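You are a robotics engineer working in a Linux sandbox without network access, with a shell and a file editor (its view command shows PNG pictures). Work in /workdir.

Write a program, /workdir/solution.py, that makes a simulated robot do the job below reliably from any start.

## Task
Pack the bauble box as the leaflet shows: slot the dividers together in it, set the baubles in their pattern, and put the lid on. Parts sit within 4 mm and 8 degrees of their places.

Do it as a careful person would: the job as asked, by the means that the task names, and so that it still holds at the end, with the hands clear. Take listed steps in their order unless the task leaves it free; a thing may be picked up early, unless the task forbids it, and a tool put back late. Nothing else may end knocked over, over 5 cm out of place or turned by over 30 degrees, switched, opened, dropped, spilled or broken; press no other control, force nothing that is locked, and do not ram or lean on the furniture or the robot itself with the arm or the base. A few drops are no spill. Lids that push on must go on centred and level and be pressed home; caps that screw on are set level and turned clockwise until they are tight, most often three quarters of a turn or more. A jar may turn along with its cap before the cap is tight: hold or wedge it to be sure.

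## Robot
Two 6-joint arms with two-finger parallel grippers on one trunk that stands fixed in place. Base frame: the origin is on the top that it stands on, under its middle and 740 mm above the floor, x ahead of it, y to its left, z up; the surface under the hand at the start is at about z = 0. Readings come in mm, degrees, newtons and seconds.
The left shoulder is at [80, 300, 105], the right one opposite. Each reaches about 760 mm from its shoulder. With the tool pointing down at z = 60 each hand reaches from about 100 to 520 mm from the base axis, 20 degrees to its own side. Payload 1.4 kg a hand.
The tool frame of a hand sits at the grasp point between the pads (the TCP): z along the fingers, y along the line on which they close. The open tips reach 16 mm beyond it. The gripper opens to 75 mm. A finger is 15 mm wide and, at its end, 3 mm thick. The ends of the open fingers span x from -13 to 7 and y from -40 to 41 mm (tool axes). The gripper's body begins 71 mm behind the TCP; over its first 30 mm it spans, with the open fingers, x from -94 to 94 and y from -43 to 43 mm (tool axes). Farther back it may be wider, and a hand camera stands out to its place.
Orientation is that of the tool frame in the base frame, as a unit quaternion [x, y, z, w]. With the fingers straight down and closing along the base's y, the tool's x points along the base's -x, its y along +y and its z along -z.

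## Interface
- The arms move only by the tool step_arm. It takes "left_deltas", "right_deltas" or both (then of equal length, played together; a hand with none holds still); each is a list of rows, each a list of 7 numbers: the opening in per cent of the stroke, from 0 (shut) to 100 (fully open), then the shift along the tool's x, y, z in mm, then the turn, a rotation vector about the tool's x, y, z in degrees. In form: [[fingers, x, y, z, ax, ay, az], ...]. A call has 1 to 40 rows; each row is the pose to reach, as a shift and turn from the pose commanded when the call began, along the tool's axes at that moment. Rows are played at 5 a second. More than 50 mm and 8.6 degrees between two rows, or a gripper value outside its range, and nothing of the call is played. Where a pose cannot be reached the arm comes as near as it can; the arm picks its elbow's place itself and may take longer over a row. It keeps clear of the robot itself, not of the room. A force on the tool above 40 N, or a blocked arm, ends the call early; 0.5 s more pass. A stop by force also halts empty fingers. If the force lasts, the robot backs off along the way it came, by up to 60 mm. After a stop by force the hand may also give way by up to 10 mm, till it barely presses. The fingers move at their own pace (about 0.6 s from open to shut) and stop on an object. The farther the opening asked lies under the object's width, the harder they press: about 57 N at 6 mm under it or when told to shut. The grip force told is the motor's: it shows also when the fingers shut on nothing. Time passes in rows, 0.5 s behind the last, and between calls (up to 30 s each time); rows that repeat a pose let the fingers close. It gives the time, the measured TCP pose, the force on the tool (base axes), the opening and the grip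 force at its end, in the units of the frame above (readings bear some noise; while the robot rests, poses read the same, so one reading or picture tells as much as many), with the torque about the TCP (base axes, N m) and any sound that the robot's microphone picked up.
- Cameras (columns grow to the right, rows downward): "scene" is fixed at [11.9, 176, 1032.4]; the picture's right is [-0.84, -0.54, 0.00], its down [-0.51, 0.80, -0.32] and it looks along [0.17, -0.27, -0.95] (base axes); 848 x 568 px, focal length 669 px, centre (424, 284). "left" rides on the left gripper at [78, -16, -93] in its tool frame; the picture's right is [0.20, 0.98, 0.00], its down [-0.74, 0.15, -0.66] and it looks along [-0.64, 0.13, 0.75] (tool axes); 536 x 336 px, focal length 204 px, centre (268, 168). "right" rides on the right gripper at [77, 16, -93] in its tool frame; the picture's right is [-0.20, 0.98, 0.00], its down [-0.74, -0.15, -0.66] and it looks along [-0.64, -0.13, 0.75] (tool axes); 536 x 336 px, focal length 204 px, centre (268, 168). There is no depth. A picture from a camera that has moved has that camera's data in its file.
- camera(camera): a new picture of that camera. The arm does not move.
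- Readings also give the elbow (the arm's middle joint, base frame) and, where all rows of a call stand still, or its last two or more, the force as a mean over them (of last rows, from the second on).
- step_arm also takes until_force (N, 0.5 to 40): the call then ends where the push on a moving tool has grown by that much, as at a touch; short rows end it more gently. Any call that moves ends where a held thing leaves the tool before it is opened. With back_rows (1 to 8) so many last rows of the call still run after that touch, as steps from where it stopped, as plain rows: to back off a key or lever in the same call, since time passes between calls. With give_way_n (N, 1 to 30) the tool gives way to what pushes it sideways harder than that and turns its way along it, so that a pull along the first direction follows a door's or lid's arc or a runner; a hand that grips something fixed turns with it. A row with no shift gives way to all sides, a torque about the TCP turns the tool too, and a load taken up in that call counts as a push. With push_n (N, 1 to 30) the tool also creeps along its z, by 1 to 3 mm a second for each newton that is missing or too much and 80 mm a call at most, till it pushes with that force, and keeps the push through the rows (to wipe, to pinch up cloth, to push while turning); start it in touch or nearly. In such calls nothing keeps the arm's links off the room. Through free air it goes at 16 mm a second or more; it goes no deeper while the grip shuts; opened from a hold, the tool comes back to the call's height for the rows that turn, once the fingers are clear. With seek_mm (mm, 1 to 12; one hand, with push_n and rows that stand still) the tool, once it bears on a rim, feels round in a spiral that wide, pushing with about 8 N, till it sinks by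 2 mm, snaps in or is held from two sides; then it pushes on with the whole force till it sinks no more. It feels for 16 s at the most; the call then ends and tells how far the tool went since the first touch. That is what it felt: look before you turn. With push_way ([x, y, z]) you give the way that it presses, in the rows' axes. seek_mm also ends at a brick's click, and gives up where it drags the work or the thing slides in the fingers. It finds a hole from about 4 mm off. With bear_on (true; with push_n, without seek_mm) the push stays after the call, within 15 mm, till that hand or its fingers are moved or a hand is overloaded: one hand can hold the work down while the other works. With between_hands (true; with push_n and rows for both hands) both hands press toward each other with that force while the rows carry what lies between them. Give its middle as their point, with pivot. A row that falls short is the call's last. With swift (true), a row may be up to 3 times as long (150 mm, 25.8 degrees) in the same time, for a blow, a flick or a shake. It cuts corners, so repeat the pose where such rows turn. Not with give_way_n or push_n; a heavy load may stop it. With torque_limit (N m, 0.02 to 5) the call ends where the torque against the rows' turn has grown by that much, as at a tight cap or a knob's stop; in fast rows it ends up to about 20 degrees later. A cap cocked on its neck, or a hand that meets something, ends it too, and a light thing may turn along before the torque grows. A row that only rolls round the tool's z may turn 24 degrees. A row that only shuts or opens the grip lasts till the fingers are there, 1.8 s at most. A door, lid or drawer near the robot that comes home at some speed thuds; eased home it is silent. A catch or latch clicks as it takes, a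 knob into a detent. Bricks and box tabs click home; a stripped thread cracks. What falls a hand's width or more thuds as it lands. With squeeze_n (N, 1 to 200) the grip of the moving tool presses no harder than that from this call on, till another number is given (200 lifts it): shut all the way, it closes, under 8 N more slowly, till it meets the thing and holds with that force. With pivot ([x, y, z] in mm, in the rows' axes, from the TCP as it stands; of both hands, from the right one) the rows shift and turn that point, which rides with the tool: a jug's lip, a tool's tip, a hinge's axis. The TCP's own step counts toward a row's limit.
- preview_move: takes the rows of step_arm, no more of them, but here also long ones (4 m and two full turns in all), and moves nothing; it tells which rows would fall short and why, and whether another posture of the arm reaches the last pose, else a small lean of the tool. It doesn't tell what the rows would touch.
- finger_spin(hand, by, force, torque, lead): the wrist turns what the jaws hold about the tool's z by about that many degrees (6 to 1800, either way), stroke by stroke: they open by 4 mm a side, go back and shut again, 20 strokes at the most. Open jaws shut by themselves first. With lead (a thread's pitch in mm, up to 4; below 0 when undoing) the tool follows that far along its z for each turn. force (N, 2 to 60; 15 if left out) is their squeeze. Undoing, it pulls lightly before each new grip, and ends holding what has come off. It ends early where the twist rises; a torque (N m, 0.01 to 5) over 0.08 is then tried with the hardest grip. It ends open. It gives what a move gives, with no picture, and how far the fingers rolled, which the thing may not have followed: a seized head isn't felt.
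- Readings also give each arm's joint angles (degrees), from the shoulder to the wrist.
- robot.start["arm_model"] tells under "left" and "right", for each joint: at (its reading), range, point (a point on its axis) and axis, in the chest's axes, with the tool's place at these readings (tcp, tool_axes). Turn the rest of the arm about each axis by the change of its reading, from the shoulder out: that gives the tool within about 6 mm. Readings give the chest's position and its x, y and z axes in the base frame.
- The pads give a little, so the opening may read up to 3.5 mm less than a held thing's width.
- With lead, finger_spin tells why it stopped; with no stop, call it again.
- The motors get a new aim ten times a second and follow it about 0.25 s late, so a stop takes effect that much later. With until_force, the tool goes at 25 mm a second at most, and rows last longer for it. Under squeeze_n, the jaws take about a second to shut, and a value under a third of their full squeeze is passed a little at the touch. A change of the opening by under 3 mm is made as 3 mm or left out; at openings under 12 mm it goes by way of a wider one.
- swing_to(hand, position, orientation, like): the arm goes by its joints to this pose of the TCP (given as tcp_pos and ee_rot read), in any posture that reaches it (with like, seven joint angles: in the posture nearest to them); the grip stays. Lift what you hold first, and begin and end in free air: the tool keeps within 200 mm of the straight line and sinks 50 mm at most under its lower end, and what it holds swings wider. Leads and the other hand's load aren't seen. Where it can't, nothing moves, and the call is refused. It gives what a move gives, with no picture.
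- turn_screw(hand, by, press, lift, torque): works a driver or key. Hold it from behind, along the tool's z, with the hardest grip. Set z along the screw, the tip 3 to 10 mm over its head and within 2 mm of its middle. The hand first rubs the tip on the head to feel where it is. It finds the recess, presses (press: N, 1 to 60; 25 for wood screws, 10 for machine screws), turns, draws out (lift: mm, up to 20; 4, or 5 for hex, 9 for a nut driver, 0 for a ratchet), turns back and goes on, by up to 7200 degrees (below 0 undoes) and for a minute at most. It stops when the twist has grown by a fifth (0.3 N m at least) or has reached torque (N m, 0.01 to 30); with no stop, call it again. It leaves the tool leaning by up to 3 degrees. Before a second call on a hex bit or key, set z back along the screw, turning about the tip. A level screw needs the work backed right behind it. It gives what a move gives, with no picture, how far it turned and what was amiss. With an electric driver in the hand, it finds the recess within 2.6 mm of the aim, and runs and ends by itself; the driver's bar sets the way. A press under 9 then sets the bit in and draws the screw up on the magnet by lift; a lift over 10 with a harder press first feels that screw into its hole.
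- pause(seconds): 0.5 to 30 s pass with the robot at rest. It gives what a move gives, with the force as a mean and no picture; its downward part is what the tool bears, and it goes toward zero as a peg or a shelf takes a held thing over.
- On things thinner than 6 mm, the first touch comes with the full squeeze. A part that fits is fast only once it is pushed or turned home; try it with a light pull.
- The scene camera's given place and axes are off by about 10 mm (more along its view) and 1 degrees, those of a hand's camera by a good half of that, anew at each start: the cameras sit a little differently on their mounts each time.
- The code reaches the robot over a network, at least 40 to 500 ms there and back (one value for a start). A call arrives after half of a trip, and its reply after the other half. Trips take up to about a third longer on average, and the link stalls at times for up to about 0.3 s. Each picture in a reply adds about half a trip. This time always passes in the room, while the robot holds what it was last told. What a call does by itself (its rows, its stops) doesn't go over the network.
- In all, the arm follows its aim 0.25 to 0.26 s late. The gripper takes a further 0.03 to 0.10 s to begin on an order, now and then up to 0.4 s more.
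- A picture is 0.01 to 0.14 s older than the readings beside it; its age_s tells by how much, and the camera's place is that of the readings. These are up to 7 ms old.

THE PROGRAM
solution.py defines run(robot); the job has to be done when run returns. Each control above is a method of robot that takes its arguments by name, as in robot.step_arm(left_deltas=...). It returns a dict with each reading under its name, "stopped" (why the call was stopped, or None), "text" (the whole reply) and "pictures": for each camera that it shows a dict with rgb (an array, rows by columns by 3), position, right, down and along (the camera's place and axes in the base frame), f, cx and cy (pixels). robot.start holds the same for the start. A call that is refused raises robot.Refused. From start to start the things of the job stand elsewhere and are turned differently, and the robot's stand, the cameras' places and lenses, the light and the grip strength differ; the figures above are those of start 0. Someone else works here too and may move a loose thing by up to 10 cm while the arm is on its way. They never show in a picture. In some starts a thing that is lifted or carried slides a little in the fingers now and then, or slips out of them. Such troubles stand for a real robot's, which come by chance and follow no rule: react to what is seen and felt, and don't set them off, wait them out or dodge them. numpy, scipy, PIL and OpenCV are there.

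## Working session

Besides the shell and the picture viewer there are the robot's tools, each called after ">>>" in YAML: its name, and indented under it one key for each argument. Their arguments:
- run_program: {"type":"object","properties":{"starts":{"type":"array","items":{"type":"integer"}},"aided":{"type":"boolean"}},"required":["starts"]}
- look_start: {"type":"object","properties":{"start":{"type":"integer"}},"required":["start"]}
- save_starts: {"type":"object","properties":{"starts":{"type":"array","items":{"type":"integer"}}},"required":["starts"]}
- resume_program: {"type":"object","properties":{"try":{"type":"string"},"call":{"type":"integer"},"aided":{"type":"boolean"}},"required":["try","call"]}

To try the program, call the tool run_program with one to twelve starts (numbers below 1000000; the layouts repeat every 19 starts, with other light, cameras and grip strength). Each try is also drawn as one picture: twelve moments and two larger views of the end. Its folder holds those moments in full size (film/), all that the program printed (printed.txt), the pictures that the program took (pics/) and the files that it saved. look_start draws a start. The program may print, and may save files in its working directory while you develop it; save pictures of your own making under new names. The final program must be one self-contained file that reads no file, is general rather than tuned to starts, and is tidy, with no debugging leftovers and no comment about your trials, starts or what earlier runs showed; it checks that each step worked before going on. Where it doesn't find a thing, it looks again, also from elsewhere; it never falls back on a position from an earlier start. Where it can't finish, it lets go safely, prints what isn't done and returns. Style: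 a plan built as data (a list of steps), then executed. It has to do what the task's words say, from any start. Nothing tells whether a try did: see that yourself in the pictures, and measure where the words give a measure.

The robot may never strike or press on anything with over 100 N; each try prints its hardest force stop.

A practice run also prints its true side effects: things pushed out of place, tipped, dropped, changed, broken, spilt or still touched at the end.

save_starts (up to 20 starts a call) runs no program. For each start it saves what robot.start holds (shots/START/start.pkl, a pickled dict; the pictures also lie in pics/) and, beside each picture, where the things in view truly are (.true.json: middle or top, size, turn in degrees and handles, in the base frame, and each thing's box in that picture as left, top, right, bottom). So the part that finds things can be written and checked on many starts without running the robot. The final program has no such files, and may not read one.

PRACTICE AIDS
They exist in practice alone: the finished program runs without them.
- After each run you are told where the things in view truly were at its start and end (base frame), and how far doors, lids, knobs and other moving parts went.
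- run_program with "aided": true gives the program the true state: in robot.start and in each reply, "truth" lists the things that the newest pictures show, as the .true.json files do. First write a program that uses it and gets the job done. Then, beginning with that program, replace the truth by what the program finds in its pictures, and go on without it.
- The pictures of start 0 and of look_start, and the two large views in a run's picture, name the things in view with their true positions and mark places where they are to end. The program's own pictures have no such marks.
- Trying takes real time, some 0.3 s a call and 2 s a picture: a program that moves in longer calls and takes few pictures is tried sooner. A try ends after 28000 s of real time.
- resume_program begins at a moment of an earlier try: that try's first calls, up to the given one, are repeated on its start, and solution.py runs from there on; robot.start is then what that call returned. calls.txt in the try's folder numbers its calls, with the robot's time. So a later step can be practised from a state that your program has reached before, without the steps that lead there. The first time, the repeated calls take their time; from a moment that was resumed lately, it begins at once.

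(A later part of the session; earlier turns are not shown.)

View /workdir/tmp/leaf0.png

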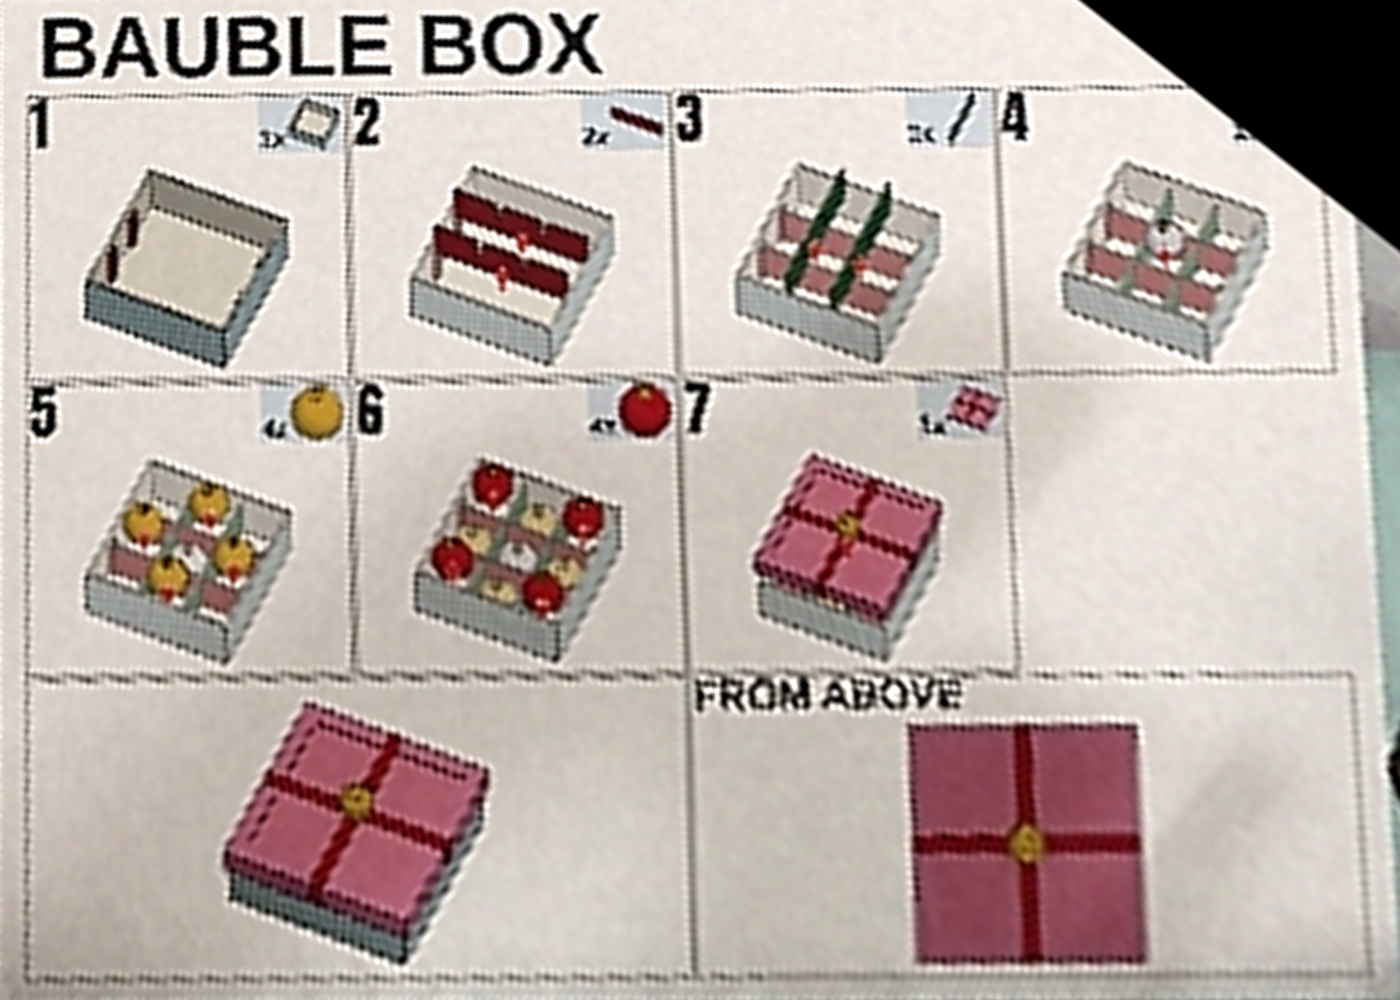

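View /workdir/tmp/ov0.png

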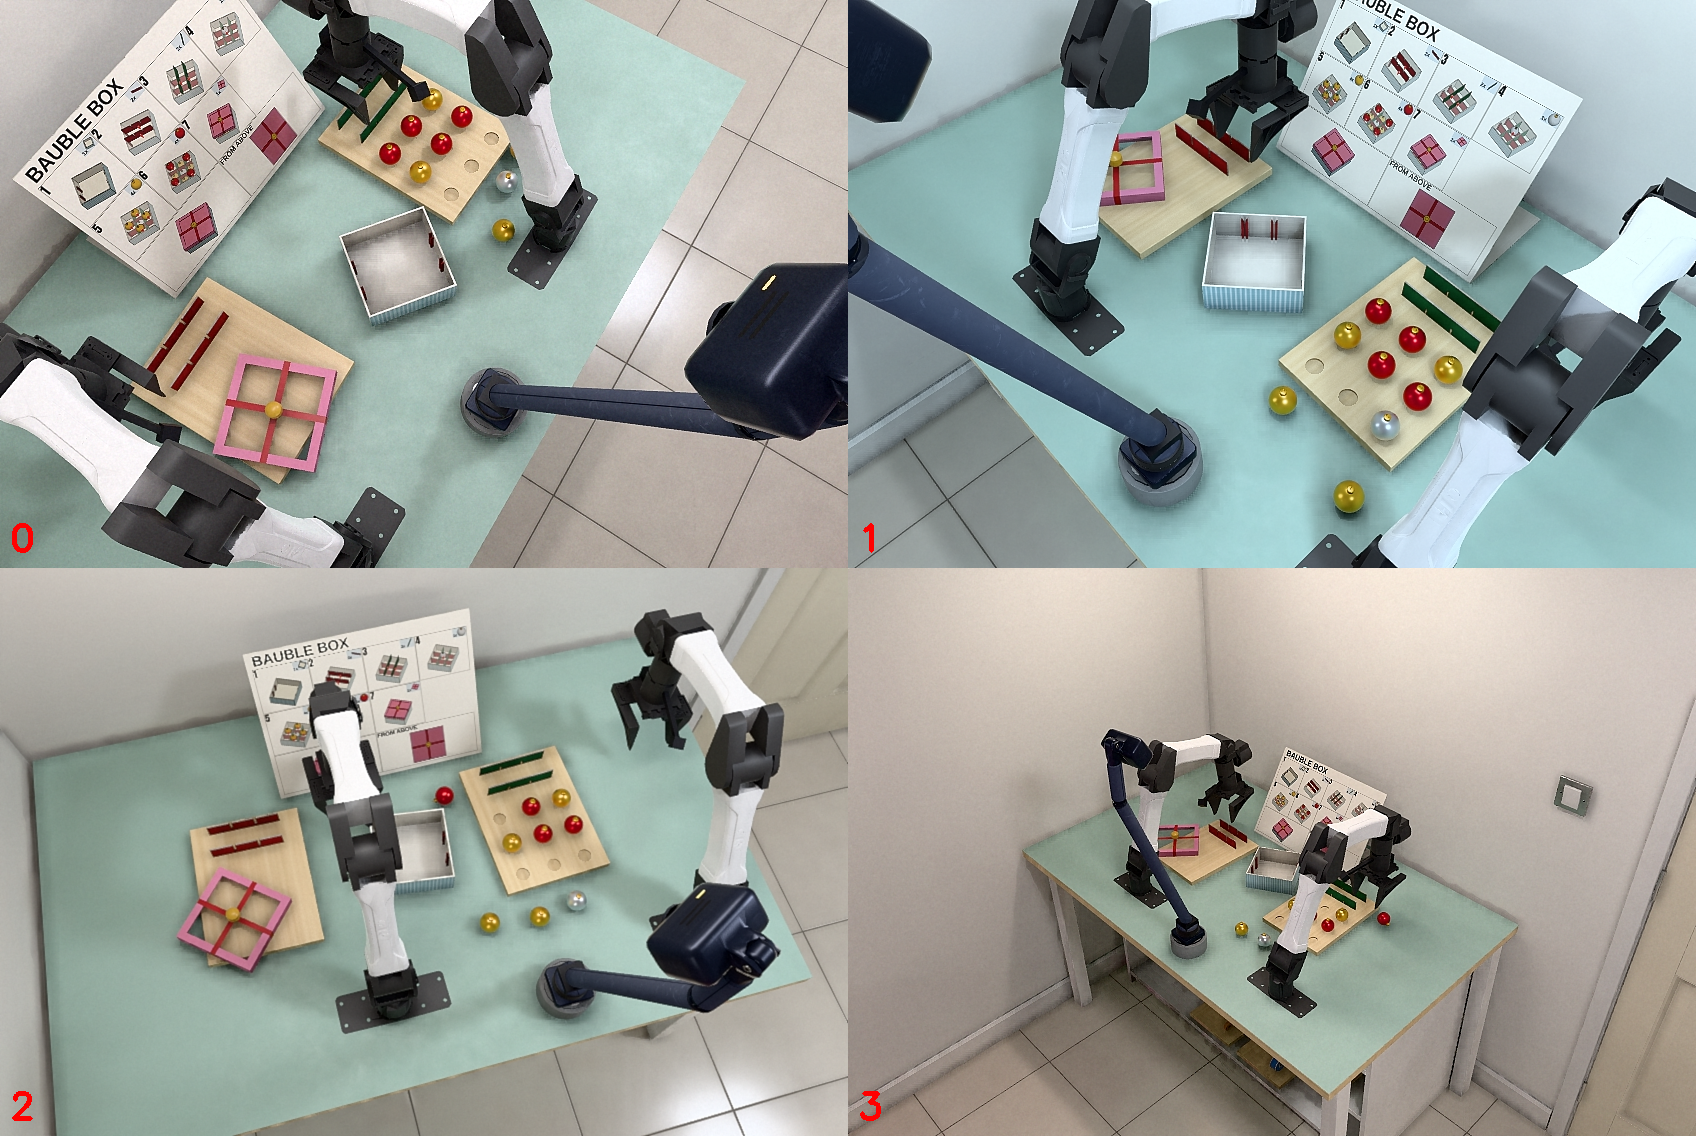

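View /workdir/tmp/ov1.png

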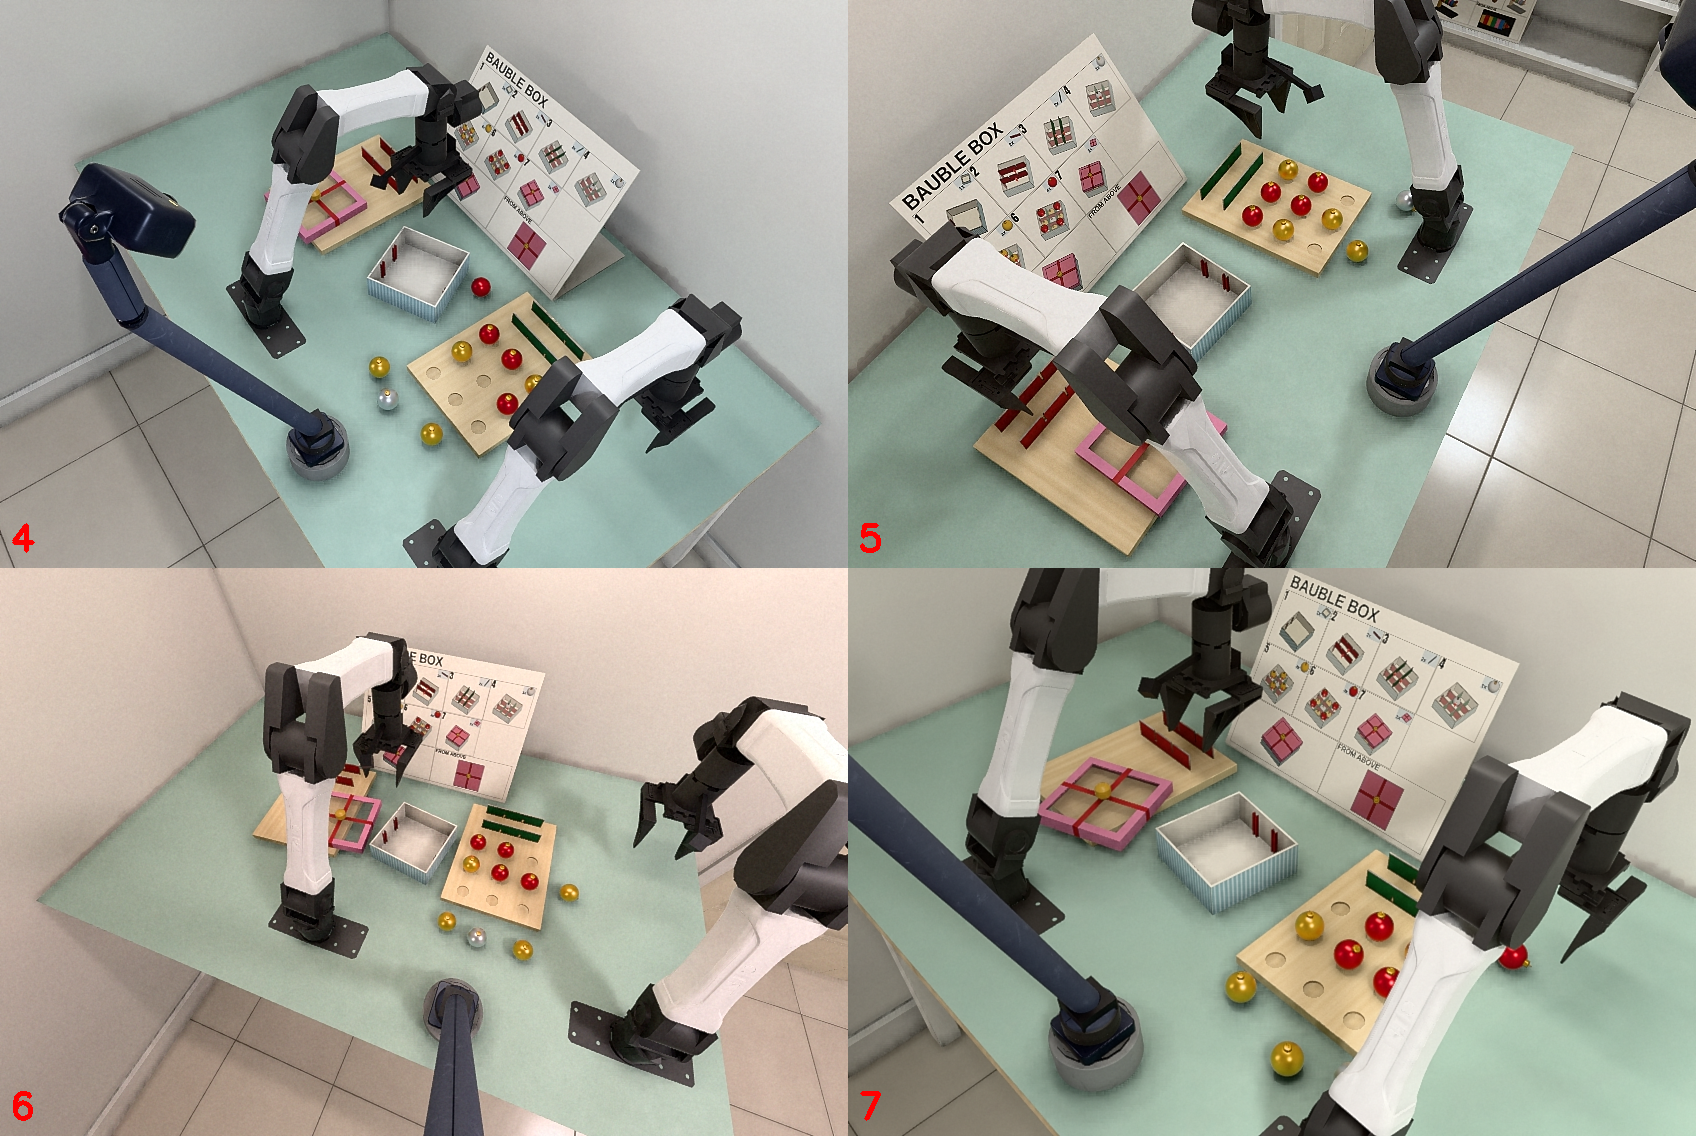

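View /workdir/tmp/ov2.png

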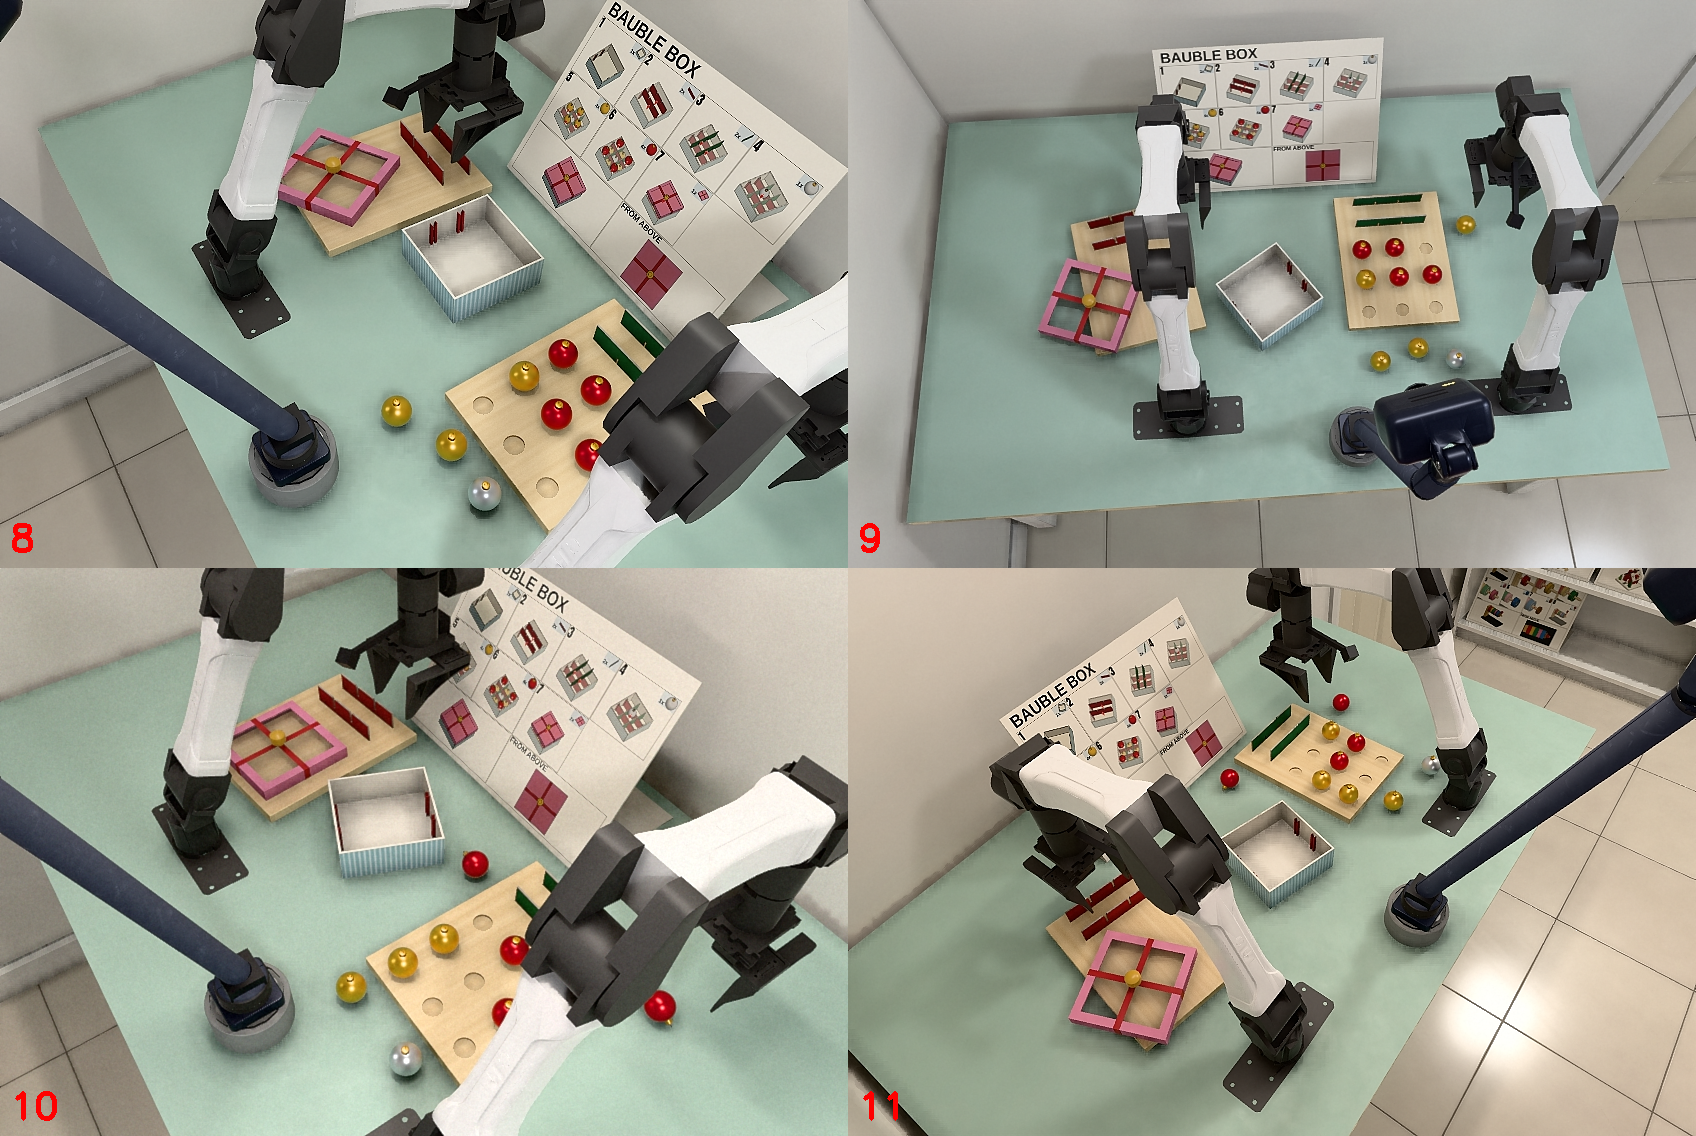

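View /workdir/tmp/ov3.png

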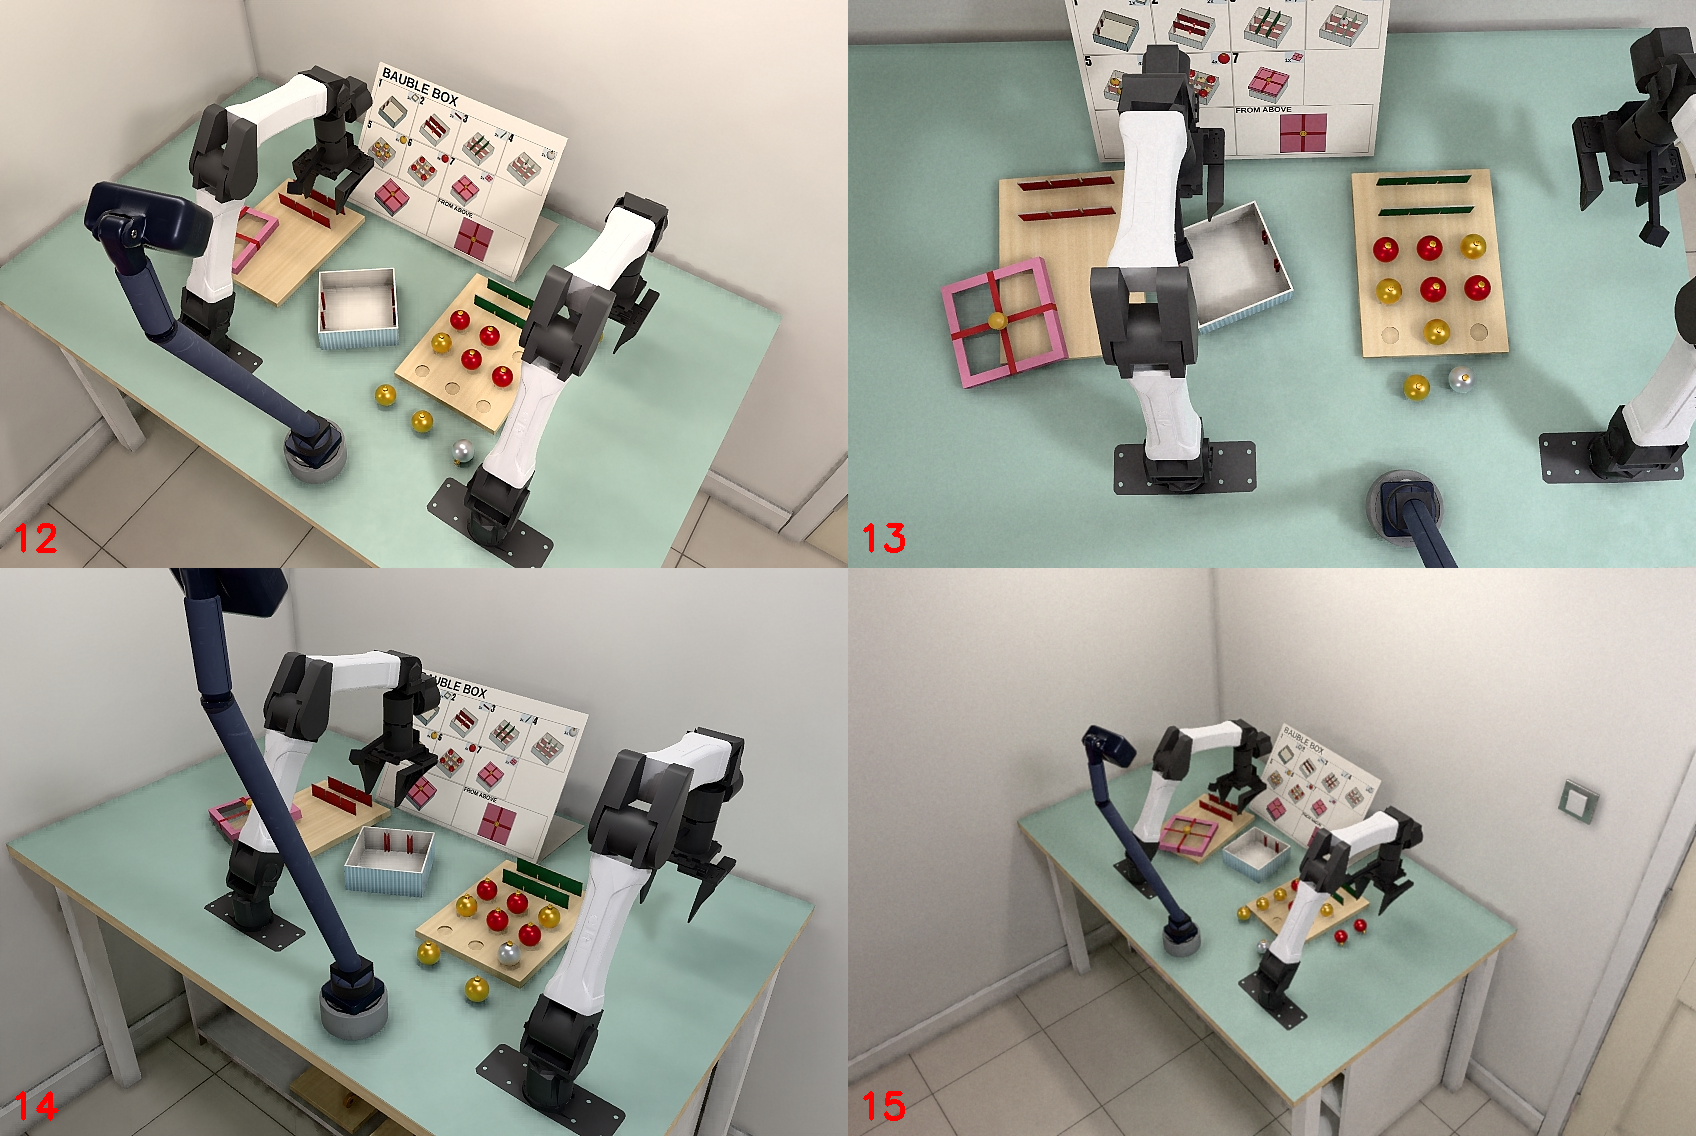

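View /workdir/tmp/ov4.png

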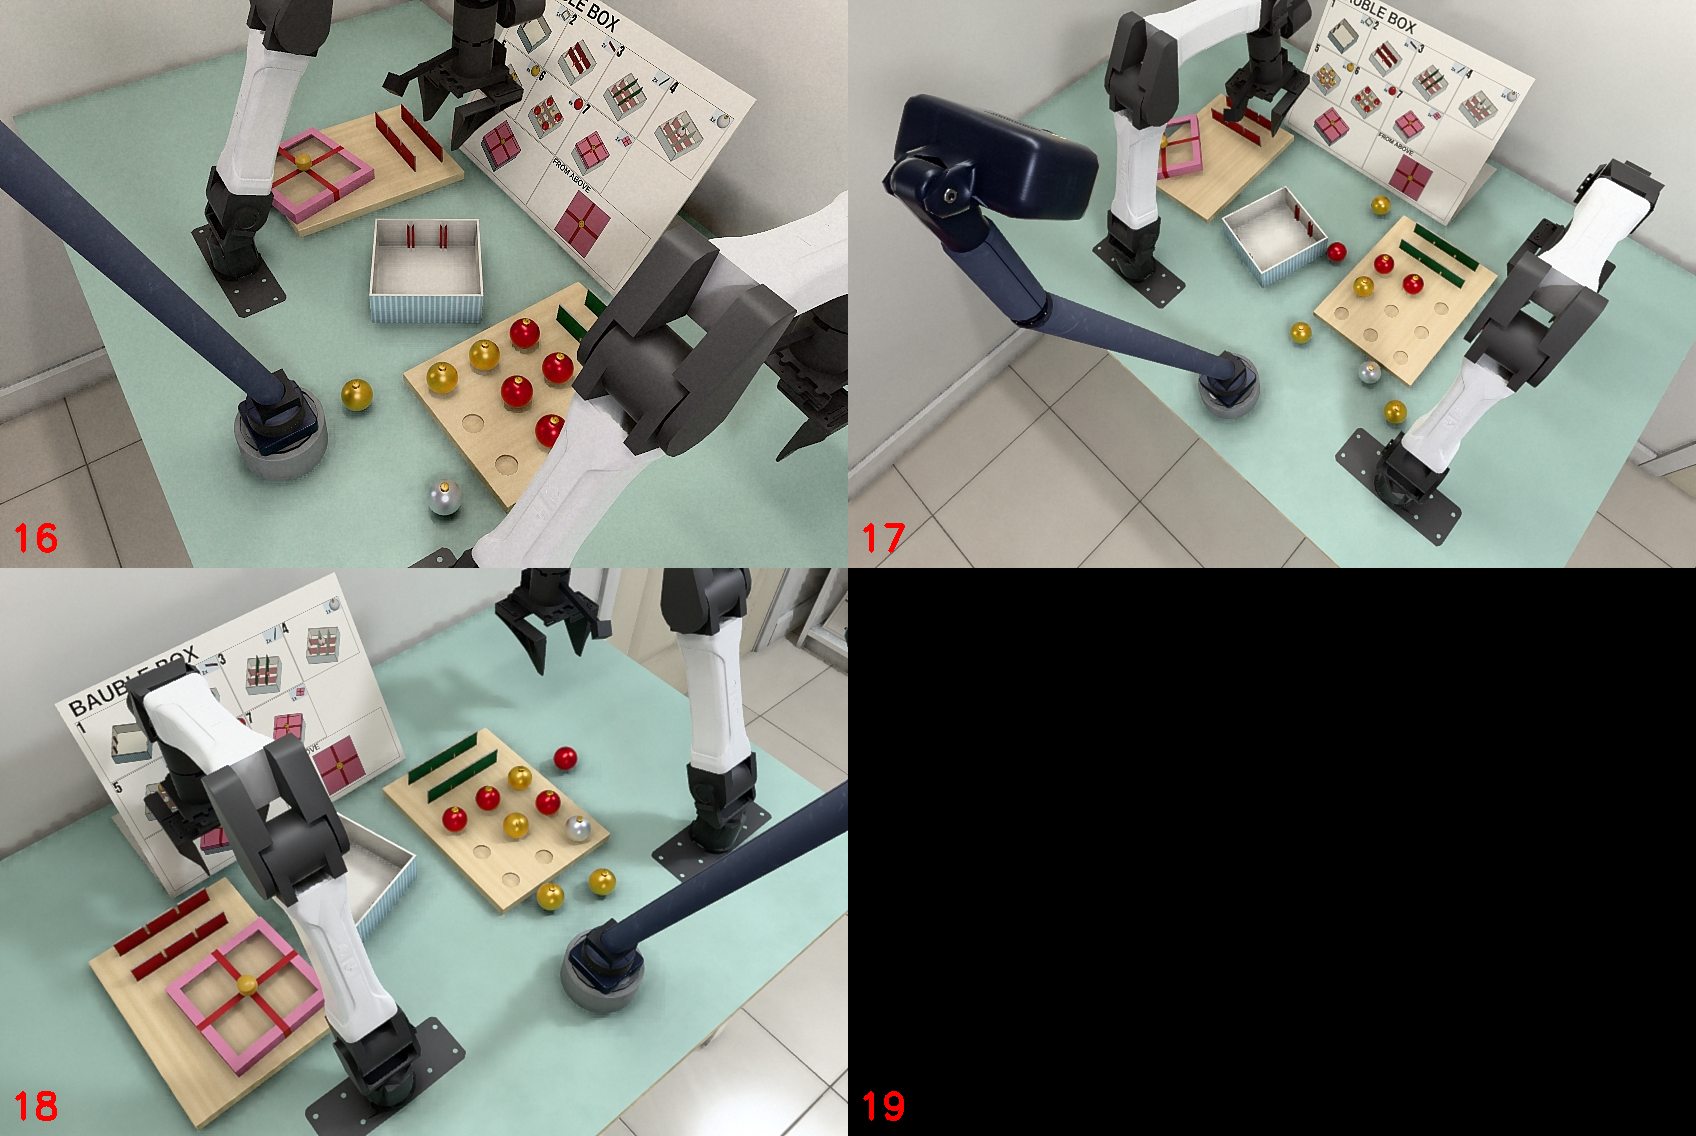

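```bash
cd /workdir; python3 - <<'E'
import json,pickle
for i in range(19):
    seen={}
    for c in ('scene','left','right'):
        d=json.load(open(f'/workdir/shots/{i}/pics/000_{c}.true.json'))
        for t in d['things']:
            seen[(t['name'],tuple(t['centre']))]=t
    for k,t in seen.items():
        if t['tilt']!=0 or ('bauble' not in t['name'] and 'divider' not in t['name'] and 'board' not in t['name'] and 'lid' not in t['name']) or set(t)-{'name','centre','size','yaw','tilt','foot_top_z','box'}:
            print(i,{a:b for a,b in t.items() if a!='box'})
    s=pickle.load(open(f'shots/{i}/start.pkl','rb'))
    print('  ',i,s['left_tcp_pos'],s['right_tcp_pos'],s['chest position'],[round(s['pictures'][c]['f'],1) for c in ('left','right')], len([k for k in seen if k[0].endswith('bauble')]))
E
```

```text
   0 [395.9, 295.0, 114.7] [396.5, -295.2, 121.1] [0.0, 0.2, 104.9] [204.5, 204.5] 9
   1 [396.8, 295.2, 112.2] [396.7, -295.5, 119.1] [-0.1, 0.0, 104.9] [204.5, 204.5] 9
2 {'name': 'red bauble', 'centre': [433.0, 104.0, 17.0], 'size': [36.0, 36.0, 42.0], 'yaw': -90.0, 'tilt': 119, 'foot_top_z': [-9.0, 43.0]}
2 {'name': 'box leaflet', 'centre': [613.0, 208.0, 133.0], 'size': [420.0, 193.0, 265.0], 'yaw': -89.0, 'tilt': 0, 'foot_top_z': [0.0, 265.0]}
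   2 [396.5, 295.2, 112.8] [397.6, -294.5, 118.9] [-0.0, 0.1, 105.0] [204.5, 204.5] 9
3 {'name': 'red bauble', 'centre': [459.0, -322.0, 17.0], 'size': [36.0, 36.0, 42.0], 'yaw': -148.0, 'tilt': 119, 'foot_top_z': [-15.0, 49.0]}
3 {'name': 'box leaflet', 'centre': [615.0, 70.0, 133.0], 'size': [420.0, 193.0, 265.0], 'yaw': -90.0, 'tilt': 0, 'foot_top_z': [0.0, 265.0]}
   3 [398.4, 295.2, 119.8] [396.5, -295.6, 119.1] [-0.2, -0.0, 104.9] [204.5, 204.5] 7
4 {'name': 'red bauble', 'centre': [423.0, 108.0, 17.0], 'size': [36.0, 36.0, 42.0], 'yaw': 90.0, 'tilt': 119, 'foot_top_z': [-15.0, 49.0]}
   4 [396.2, 295.2, 112.3] [396.3, -295.7, 119.1] [-0.0, 0.0, 105.2] [204.5, 204.5] 9
5 {'name': 'silver bauble', 'centre': [135.0, -336.0, 17.0], 'size': [36.0, 36.0, 42.0], 'yaw': -61.0, 'tilt': 119, 'foot_top_z': [-15.0, 49.0]}
5 {'name': 'window lid', 'centre': [267.0, 263.0, 37.0], 'size': [151.0, 151.0, 42.0], 'yaw': 86.0, 'tilt': 1, 'foot_top_z': [15.0, 59.0]}
   5 [397.1, 295.1, 125.7] [399.1, -295.3, 126.4] [0.0, 0.1, 104.9] [204.5, 204.5] 9
6 {'name': 'gold bauble', 'centre': [302.0, -172.0, 17.0], 'size': [36.0, 36.0, 42.0], 'yaw': -180.0, 'tilt': 119, 'foot_top_z': [-9.0, 43.0]}
   6 [397.7, 295.2, 113.1] [397.1, -294.7, 119.4] [0.1, 0.1, 104.8] [204.5, 204.5] 9
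7 {'name': 'red bauble', 'centre': [446.0, -264.0, 18.0], 'size': [36.0, 36.0, 42.0], 'yaw': -180.0, 'tilt': 90, 'foot_top_z': [-7.0, 43.0]}
7 {'name': 'red bauble', 'centre': [291.0, -123.0, 33.0], 'size': [36.0, 36.0, 42.0], 'yaw': 0.0, 'tilt': 28, 'foot_top_z': [6.0, 60.0]}
7 {'name': 'window lid', 'centre': [261.0, 338.0, 37.0], 'size': [151.0, 151.0, 42.0], 'yaw': 110.0, 'tilt': 1, 'foot_top_z': [15.0, 59.0]}
   7 [398.2, 295.1, 106.8] [398.0, -294.8, 126.7] [0.1, -0.0, 104.9] [204.5, 204.5] 9
   8 [397.0, 295.0, 113.4] [397.5, -295.6, 119.3] [-0.2, -0.0, 105.0] [204.5, 204.5] 9
9 {'name': 'gold bauble', 'centre': [406.0, -264.0, 17.0], 'size': [36.0, 36.0, 42.0], 'yaw': 95.0, 'tilt': 119, 'foot_top_z': [-9.0, 43.0]}
   9 [397.8, 295.1, 108.9] [399.0, -295.9, 127.1] [0.0, -0.0, 105.0] [204.5, 204.5] 9
10 {'name': 'red bauble', 'centre': [403.0, -276.0, 17.0], 'size': [36.0, 36.0, 42.0], 'yaw': -142.0, 'tilt': 119, 'foot_top_z': [-15.0, 49.0]}
10 {'name': 'red bauble', 'centre': [354.0, 29.0, 18.0], 'size': [36.0, 36.0, 42.0], 'yaw': -90.0, 'tilt': 90, 'foot_top_z': [0.0, 36.0]}
10 {'name': 'box leaflet', 'centre': [559.0, 151.0, 133.0], 'size': [420.0, 193.0, 265.0], 'yaw': -90.0, 'tilt': 0, 'foot_top_z': [0.0, 265.0]}
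   10 [397.0, 295.2, 112.9] [397.9, -294.3, 119.0] [0.0, -0.0, 105.1] [204.5, 204.5] 8
11 {'name': 'red bauble', 'centre': [449.0, -61.0, 17.0], 'size': [36.0, 36.0, 42.0], 'yaw': -162.0, 'tilt': 119, 'foot_top_z': [-15.0, 49.0]}
11 {'name': 'red bauble', 'centre': [394.0, -387.0, 17.0], 'size': [36.0, 36.0, 42.0], 'yaw': -127.0, 'tilt': 119, 'foot_top_z': [-9.0, 43.0]}
   11 [397.2, 294.9, 109.1] [398.8, -295.1, 118.5] [0.0, 0.0, 105.2] [204.5, 204.5] 9
12 {'name': 'silver bauble', 'centre': [136.0, -201.0, 17.0], 'size': [36.0, 36.0, 42.0], 'yaw': 107.0, 'tilt': 119, 'foot_top_z': [-15.0, 49.0]}
12 {'name': 'gold bauble', 'centre': [470.0, -273.0, 18.0], 'size': [36.0, 36.0, 42.0], 'yaw': 125.0, 'tilt': 90, 'foot_top_z': [-7.0, 43.0]}
   12 [396.2, 295.7, 112.8] [397.5, -295.9, 118.8] [-0.1, -0.0, 104.9] [204.5, 204.5] 9
13 {'name': 'window lid', 'centre': [269.0, 558.0, 33.0], 'size': [151.0, 151.0, 42.0], 'yaw': -75.0, 'tilt': 7, 'foot_top_z': [0.0, 65.0]}
   13 [396.5, 295.2, 112.2] [397.6, -295.9, 119.0] [-0.1, -0.1, 105.0] [204.5, 204.5] 9
14 {'name': 'window lid', 'centre': [285.0, 560.0, 34.0], 'size': [151.0, 151.0, 42.0], 'yaw': 161.0, 'tilt': 7, 'foot_top_z': [0.0, 68.0]}
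   14 [397.6, 295.7, 112.9] [397.3, -295.4, 119.2] [-0.1, 0.1, 105.1] [204.5, 204.5] 9
15 {'name': 'red bauble', 'centre': [329.0, -269.0, 17.0], 'size': [36.0, 36.0, 42.0], 'yaw': 57.0, 'tilt': 119, 'foot_top_z': [-9.0, 43.0]}
15 {'name': 'red bauble', 'centre': [399.0, -274.0, 17.0], 'size': [36.0, 36.0, 42.0], 'yaw': -20.0, 'tilt': 119, 'foot_top_z': [-15.0, 49.0]}
   15 [397.4, 294.7, 106.2] [398.4, -295.3, 119.3] [-0.0, 0.1, 104.9] [204.5, 204.5] 9
16 {'name': 'box leaflet', 'centre': [566.0, 179.0, 133.0], 'size': [420.0, 193.0, 265.0], 'yaw': -90.0, 'tilt': 0, 'foot_top_z': [0.0, 265.0]}
   16 [395.5, 295.6, 112.6] [396.8, -295.6, 119.1] [-0.0, 0.1, 105.0] [204.5, 204.5] 8
17 {'name': 'gold bauble', 'centre': [468.0, 34.0, 17.0], 'size': [36.0, 36.0, 42.0], 'yaw': -154.0, 'tilt': 119, 'foot_top_z': [-15.0, 49.0]}
17 {'name': 'red bauble', 'centre': [325.0, 32.0, 17.0], 'size': [36.0, 36.0, 42.0], 'yaw': -180.0, 'tilt': 119, 'foot_top_z': [-9.0, 43.0]}
17 {'name': 'red bauble', 'centre': [379.0, -276.0, 17.0], 'size': [36.0, 36.0, 42.0], 'yaw': -40.0, 'tilt': 119, 'foot_top_z': [-15.0, 49.0]}
17 {'name': 'window lid', 'centre': [285.0, 461.0, 36.0], 'size': [151.0, 151.0, 42.0], 'yaw': -131.0, 'tilt': 9, 'foot_top_z': [0.0, 72.0]}
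   17 [398.1, 295.3, 126.2] [395.3, -295.0, 125.7] [0.1, -0.0, 105.0] [204.5, 204.5] 9
18 {'name': 'gold bauble', 'centre': [239.0, -68.0, 33.0], 'size': [36.0, 36.0, 42.0], 'yaw': 141.0, 'tilt': 29, 'foot_top_z': [4.0, 62.0]}
18 {'name': 'red bauble', 'centre': [297.0, -228.0, 17.0], 'size': [36.0, 36.0, 42.0], 'yaw': -54.0, 'tilt': 119, 'foot_top_z': [-15.0, 49.0]}
   18 [394.6, 295.3, 112.6] [397.5, -295.2, 119.3] [-0.0, -0.1, 105.0] [204.5, 204.5] 9
```

>>> look_start:
  start: 10

```text
t: 0.0
left_tcp_pos: [397.0, 295.2, 112.9]
left_ee_rot: [0.0, 1.0, -0.004, -0.008]
left_force: [0.1, 0.9, 0.0]
left_torque: [0.0, 0.01, -0.03]
left_opening: 75.1
left_grasp_force: 0.1
left_joint angles: [0.5, 25.2, 0.0, 76.5, 79.1, 89.6, 0.6]
left_elbow: [192.8, 299.0, 344.2]
right_tcp_pos: [397.9, -294.3, 119.0]
right_ee_rot: [0.001, 1.0, 0.005, -0.014]
right_force: [-0.4, 0.4, -0.4]
right_torque: [-0.02, -0.06, -0.02]
right_opening: 75.1
right_grasp_force: 0.1
right_joint angles: [0.6, 26.2, 0.0, 73.8, 81.5, 89.4, 0.7]
right_elbow: [197.0, -298.8, 342.1]
chest position: [0.0, -0.0, 105.1]
chest axes: [[1.0, 0.0, 0.0], [0.0, 1.0, 0.0], [0.0, 0.0, 1.0]]
pictures: runs/002_start10/pics/000_scene.png, runs/002_start10/pics/000_right.png, runs/002_start10/pics/000_left.png
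```

View /workdir/runs/002_start10/pics/000_scene.png

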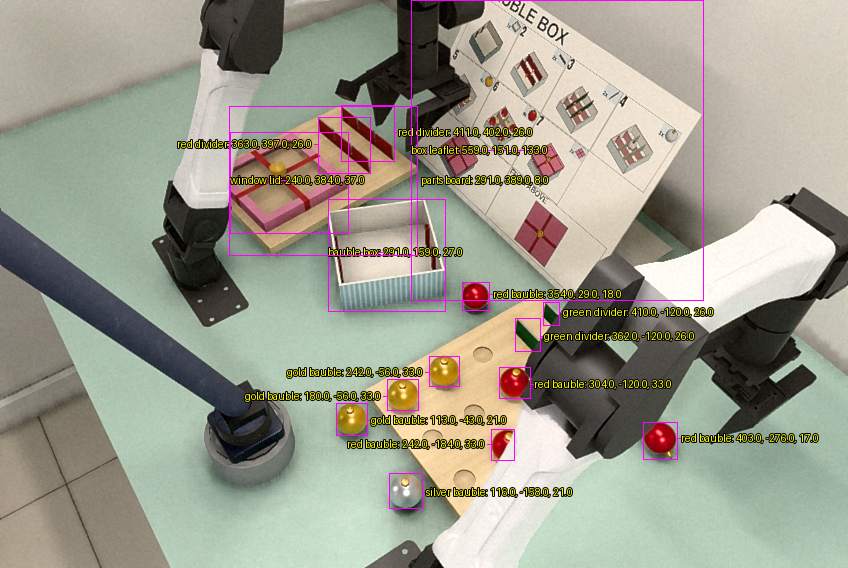

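```bash
cd /workdir; ls -R runs | head -20; python3 - <<'E'
import cv2,numpy as np
def crop(i,x,y,w,h,s):
    im=cv2.imread(f'shots/{i}/pics/000_scene.png')[y:y+h,x:x+w]
    return cv2.resize(im,None,fx=s,fy=s,interpolation=cv2.INTER_CUBIC)
a=crop(16,360,205,140,130,5); b=crop(7,300,215,160,130,5)
c=crop(18,100,305,140,130,5); d=crop(8,430,385,160,130,5)
cv2.imwrite('tmp/z.png',np.vstack([np.hstack([a,b]),np.hstack([c,d])]))
E
```

```text
runs:
002_start10

runs/002_start10:
pics

runs/002_start10/pics:
000_left.json
000_left.png
000_right.json
000_right.png
000_scene.json
000_scene.png
```

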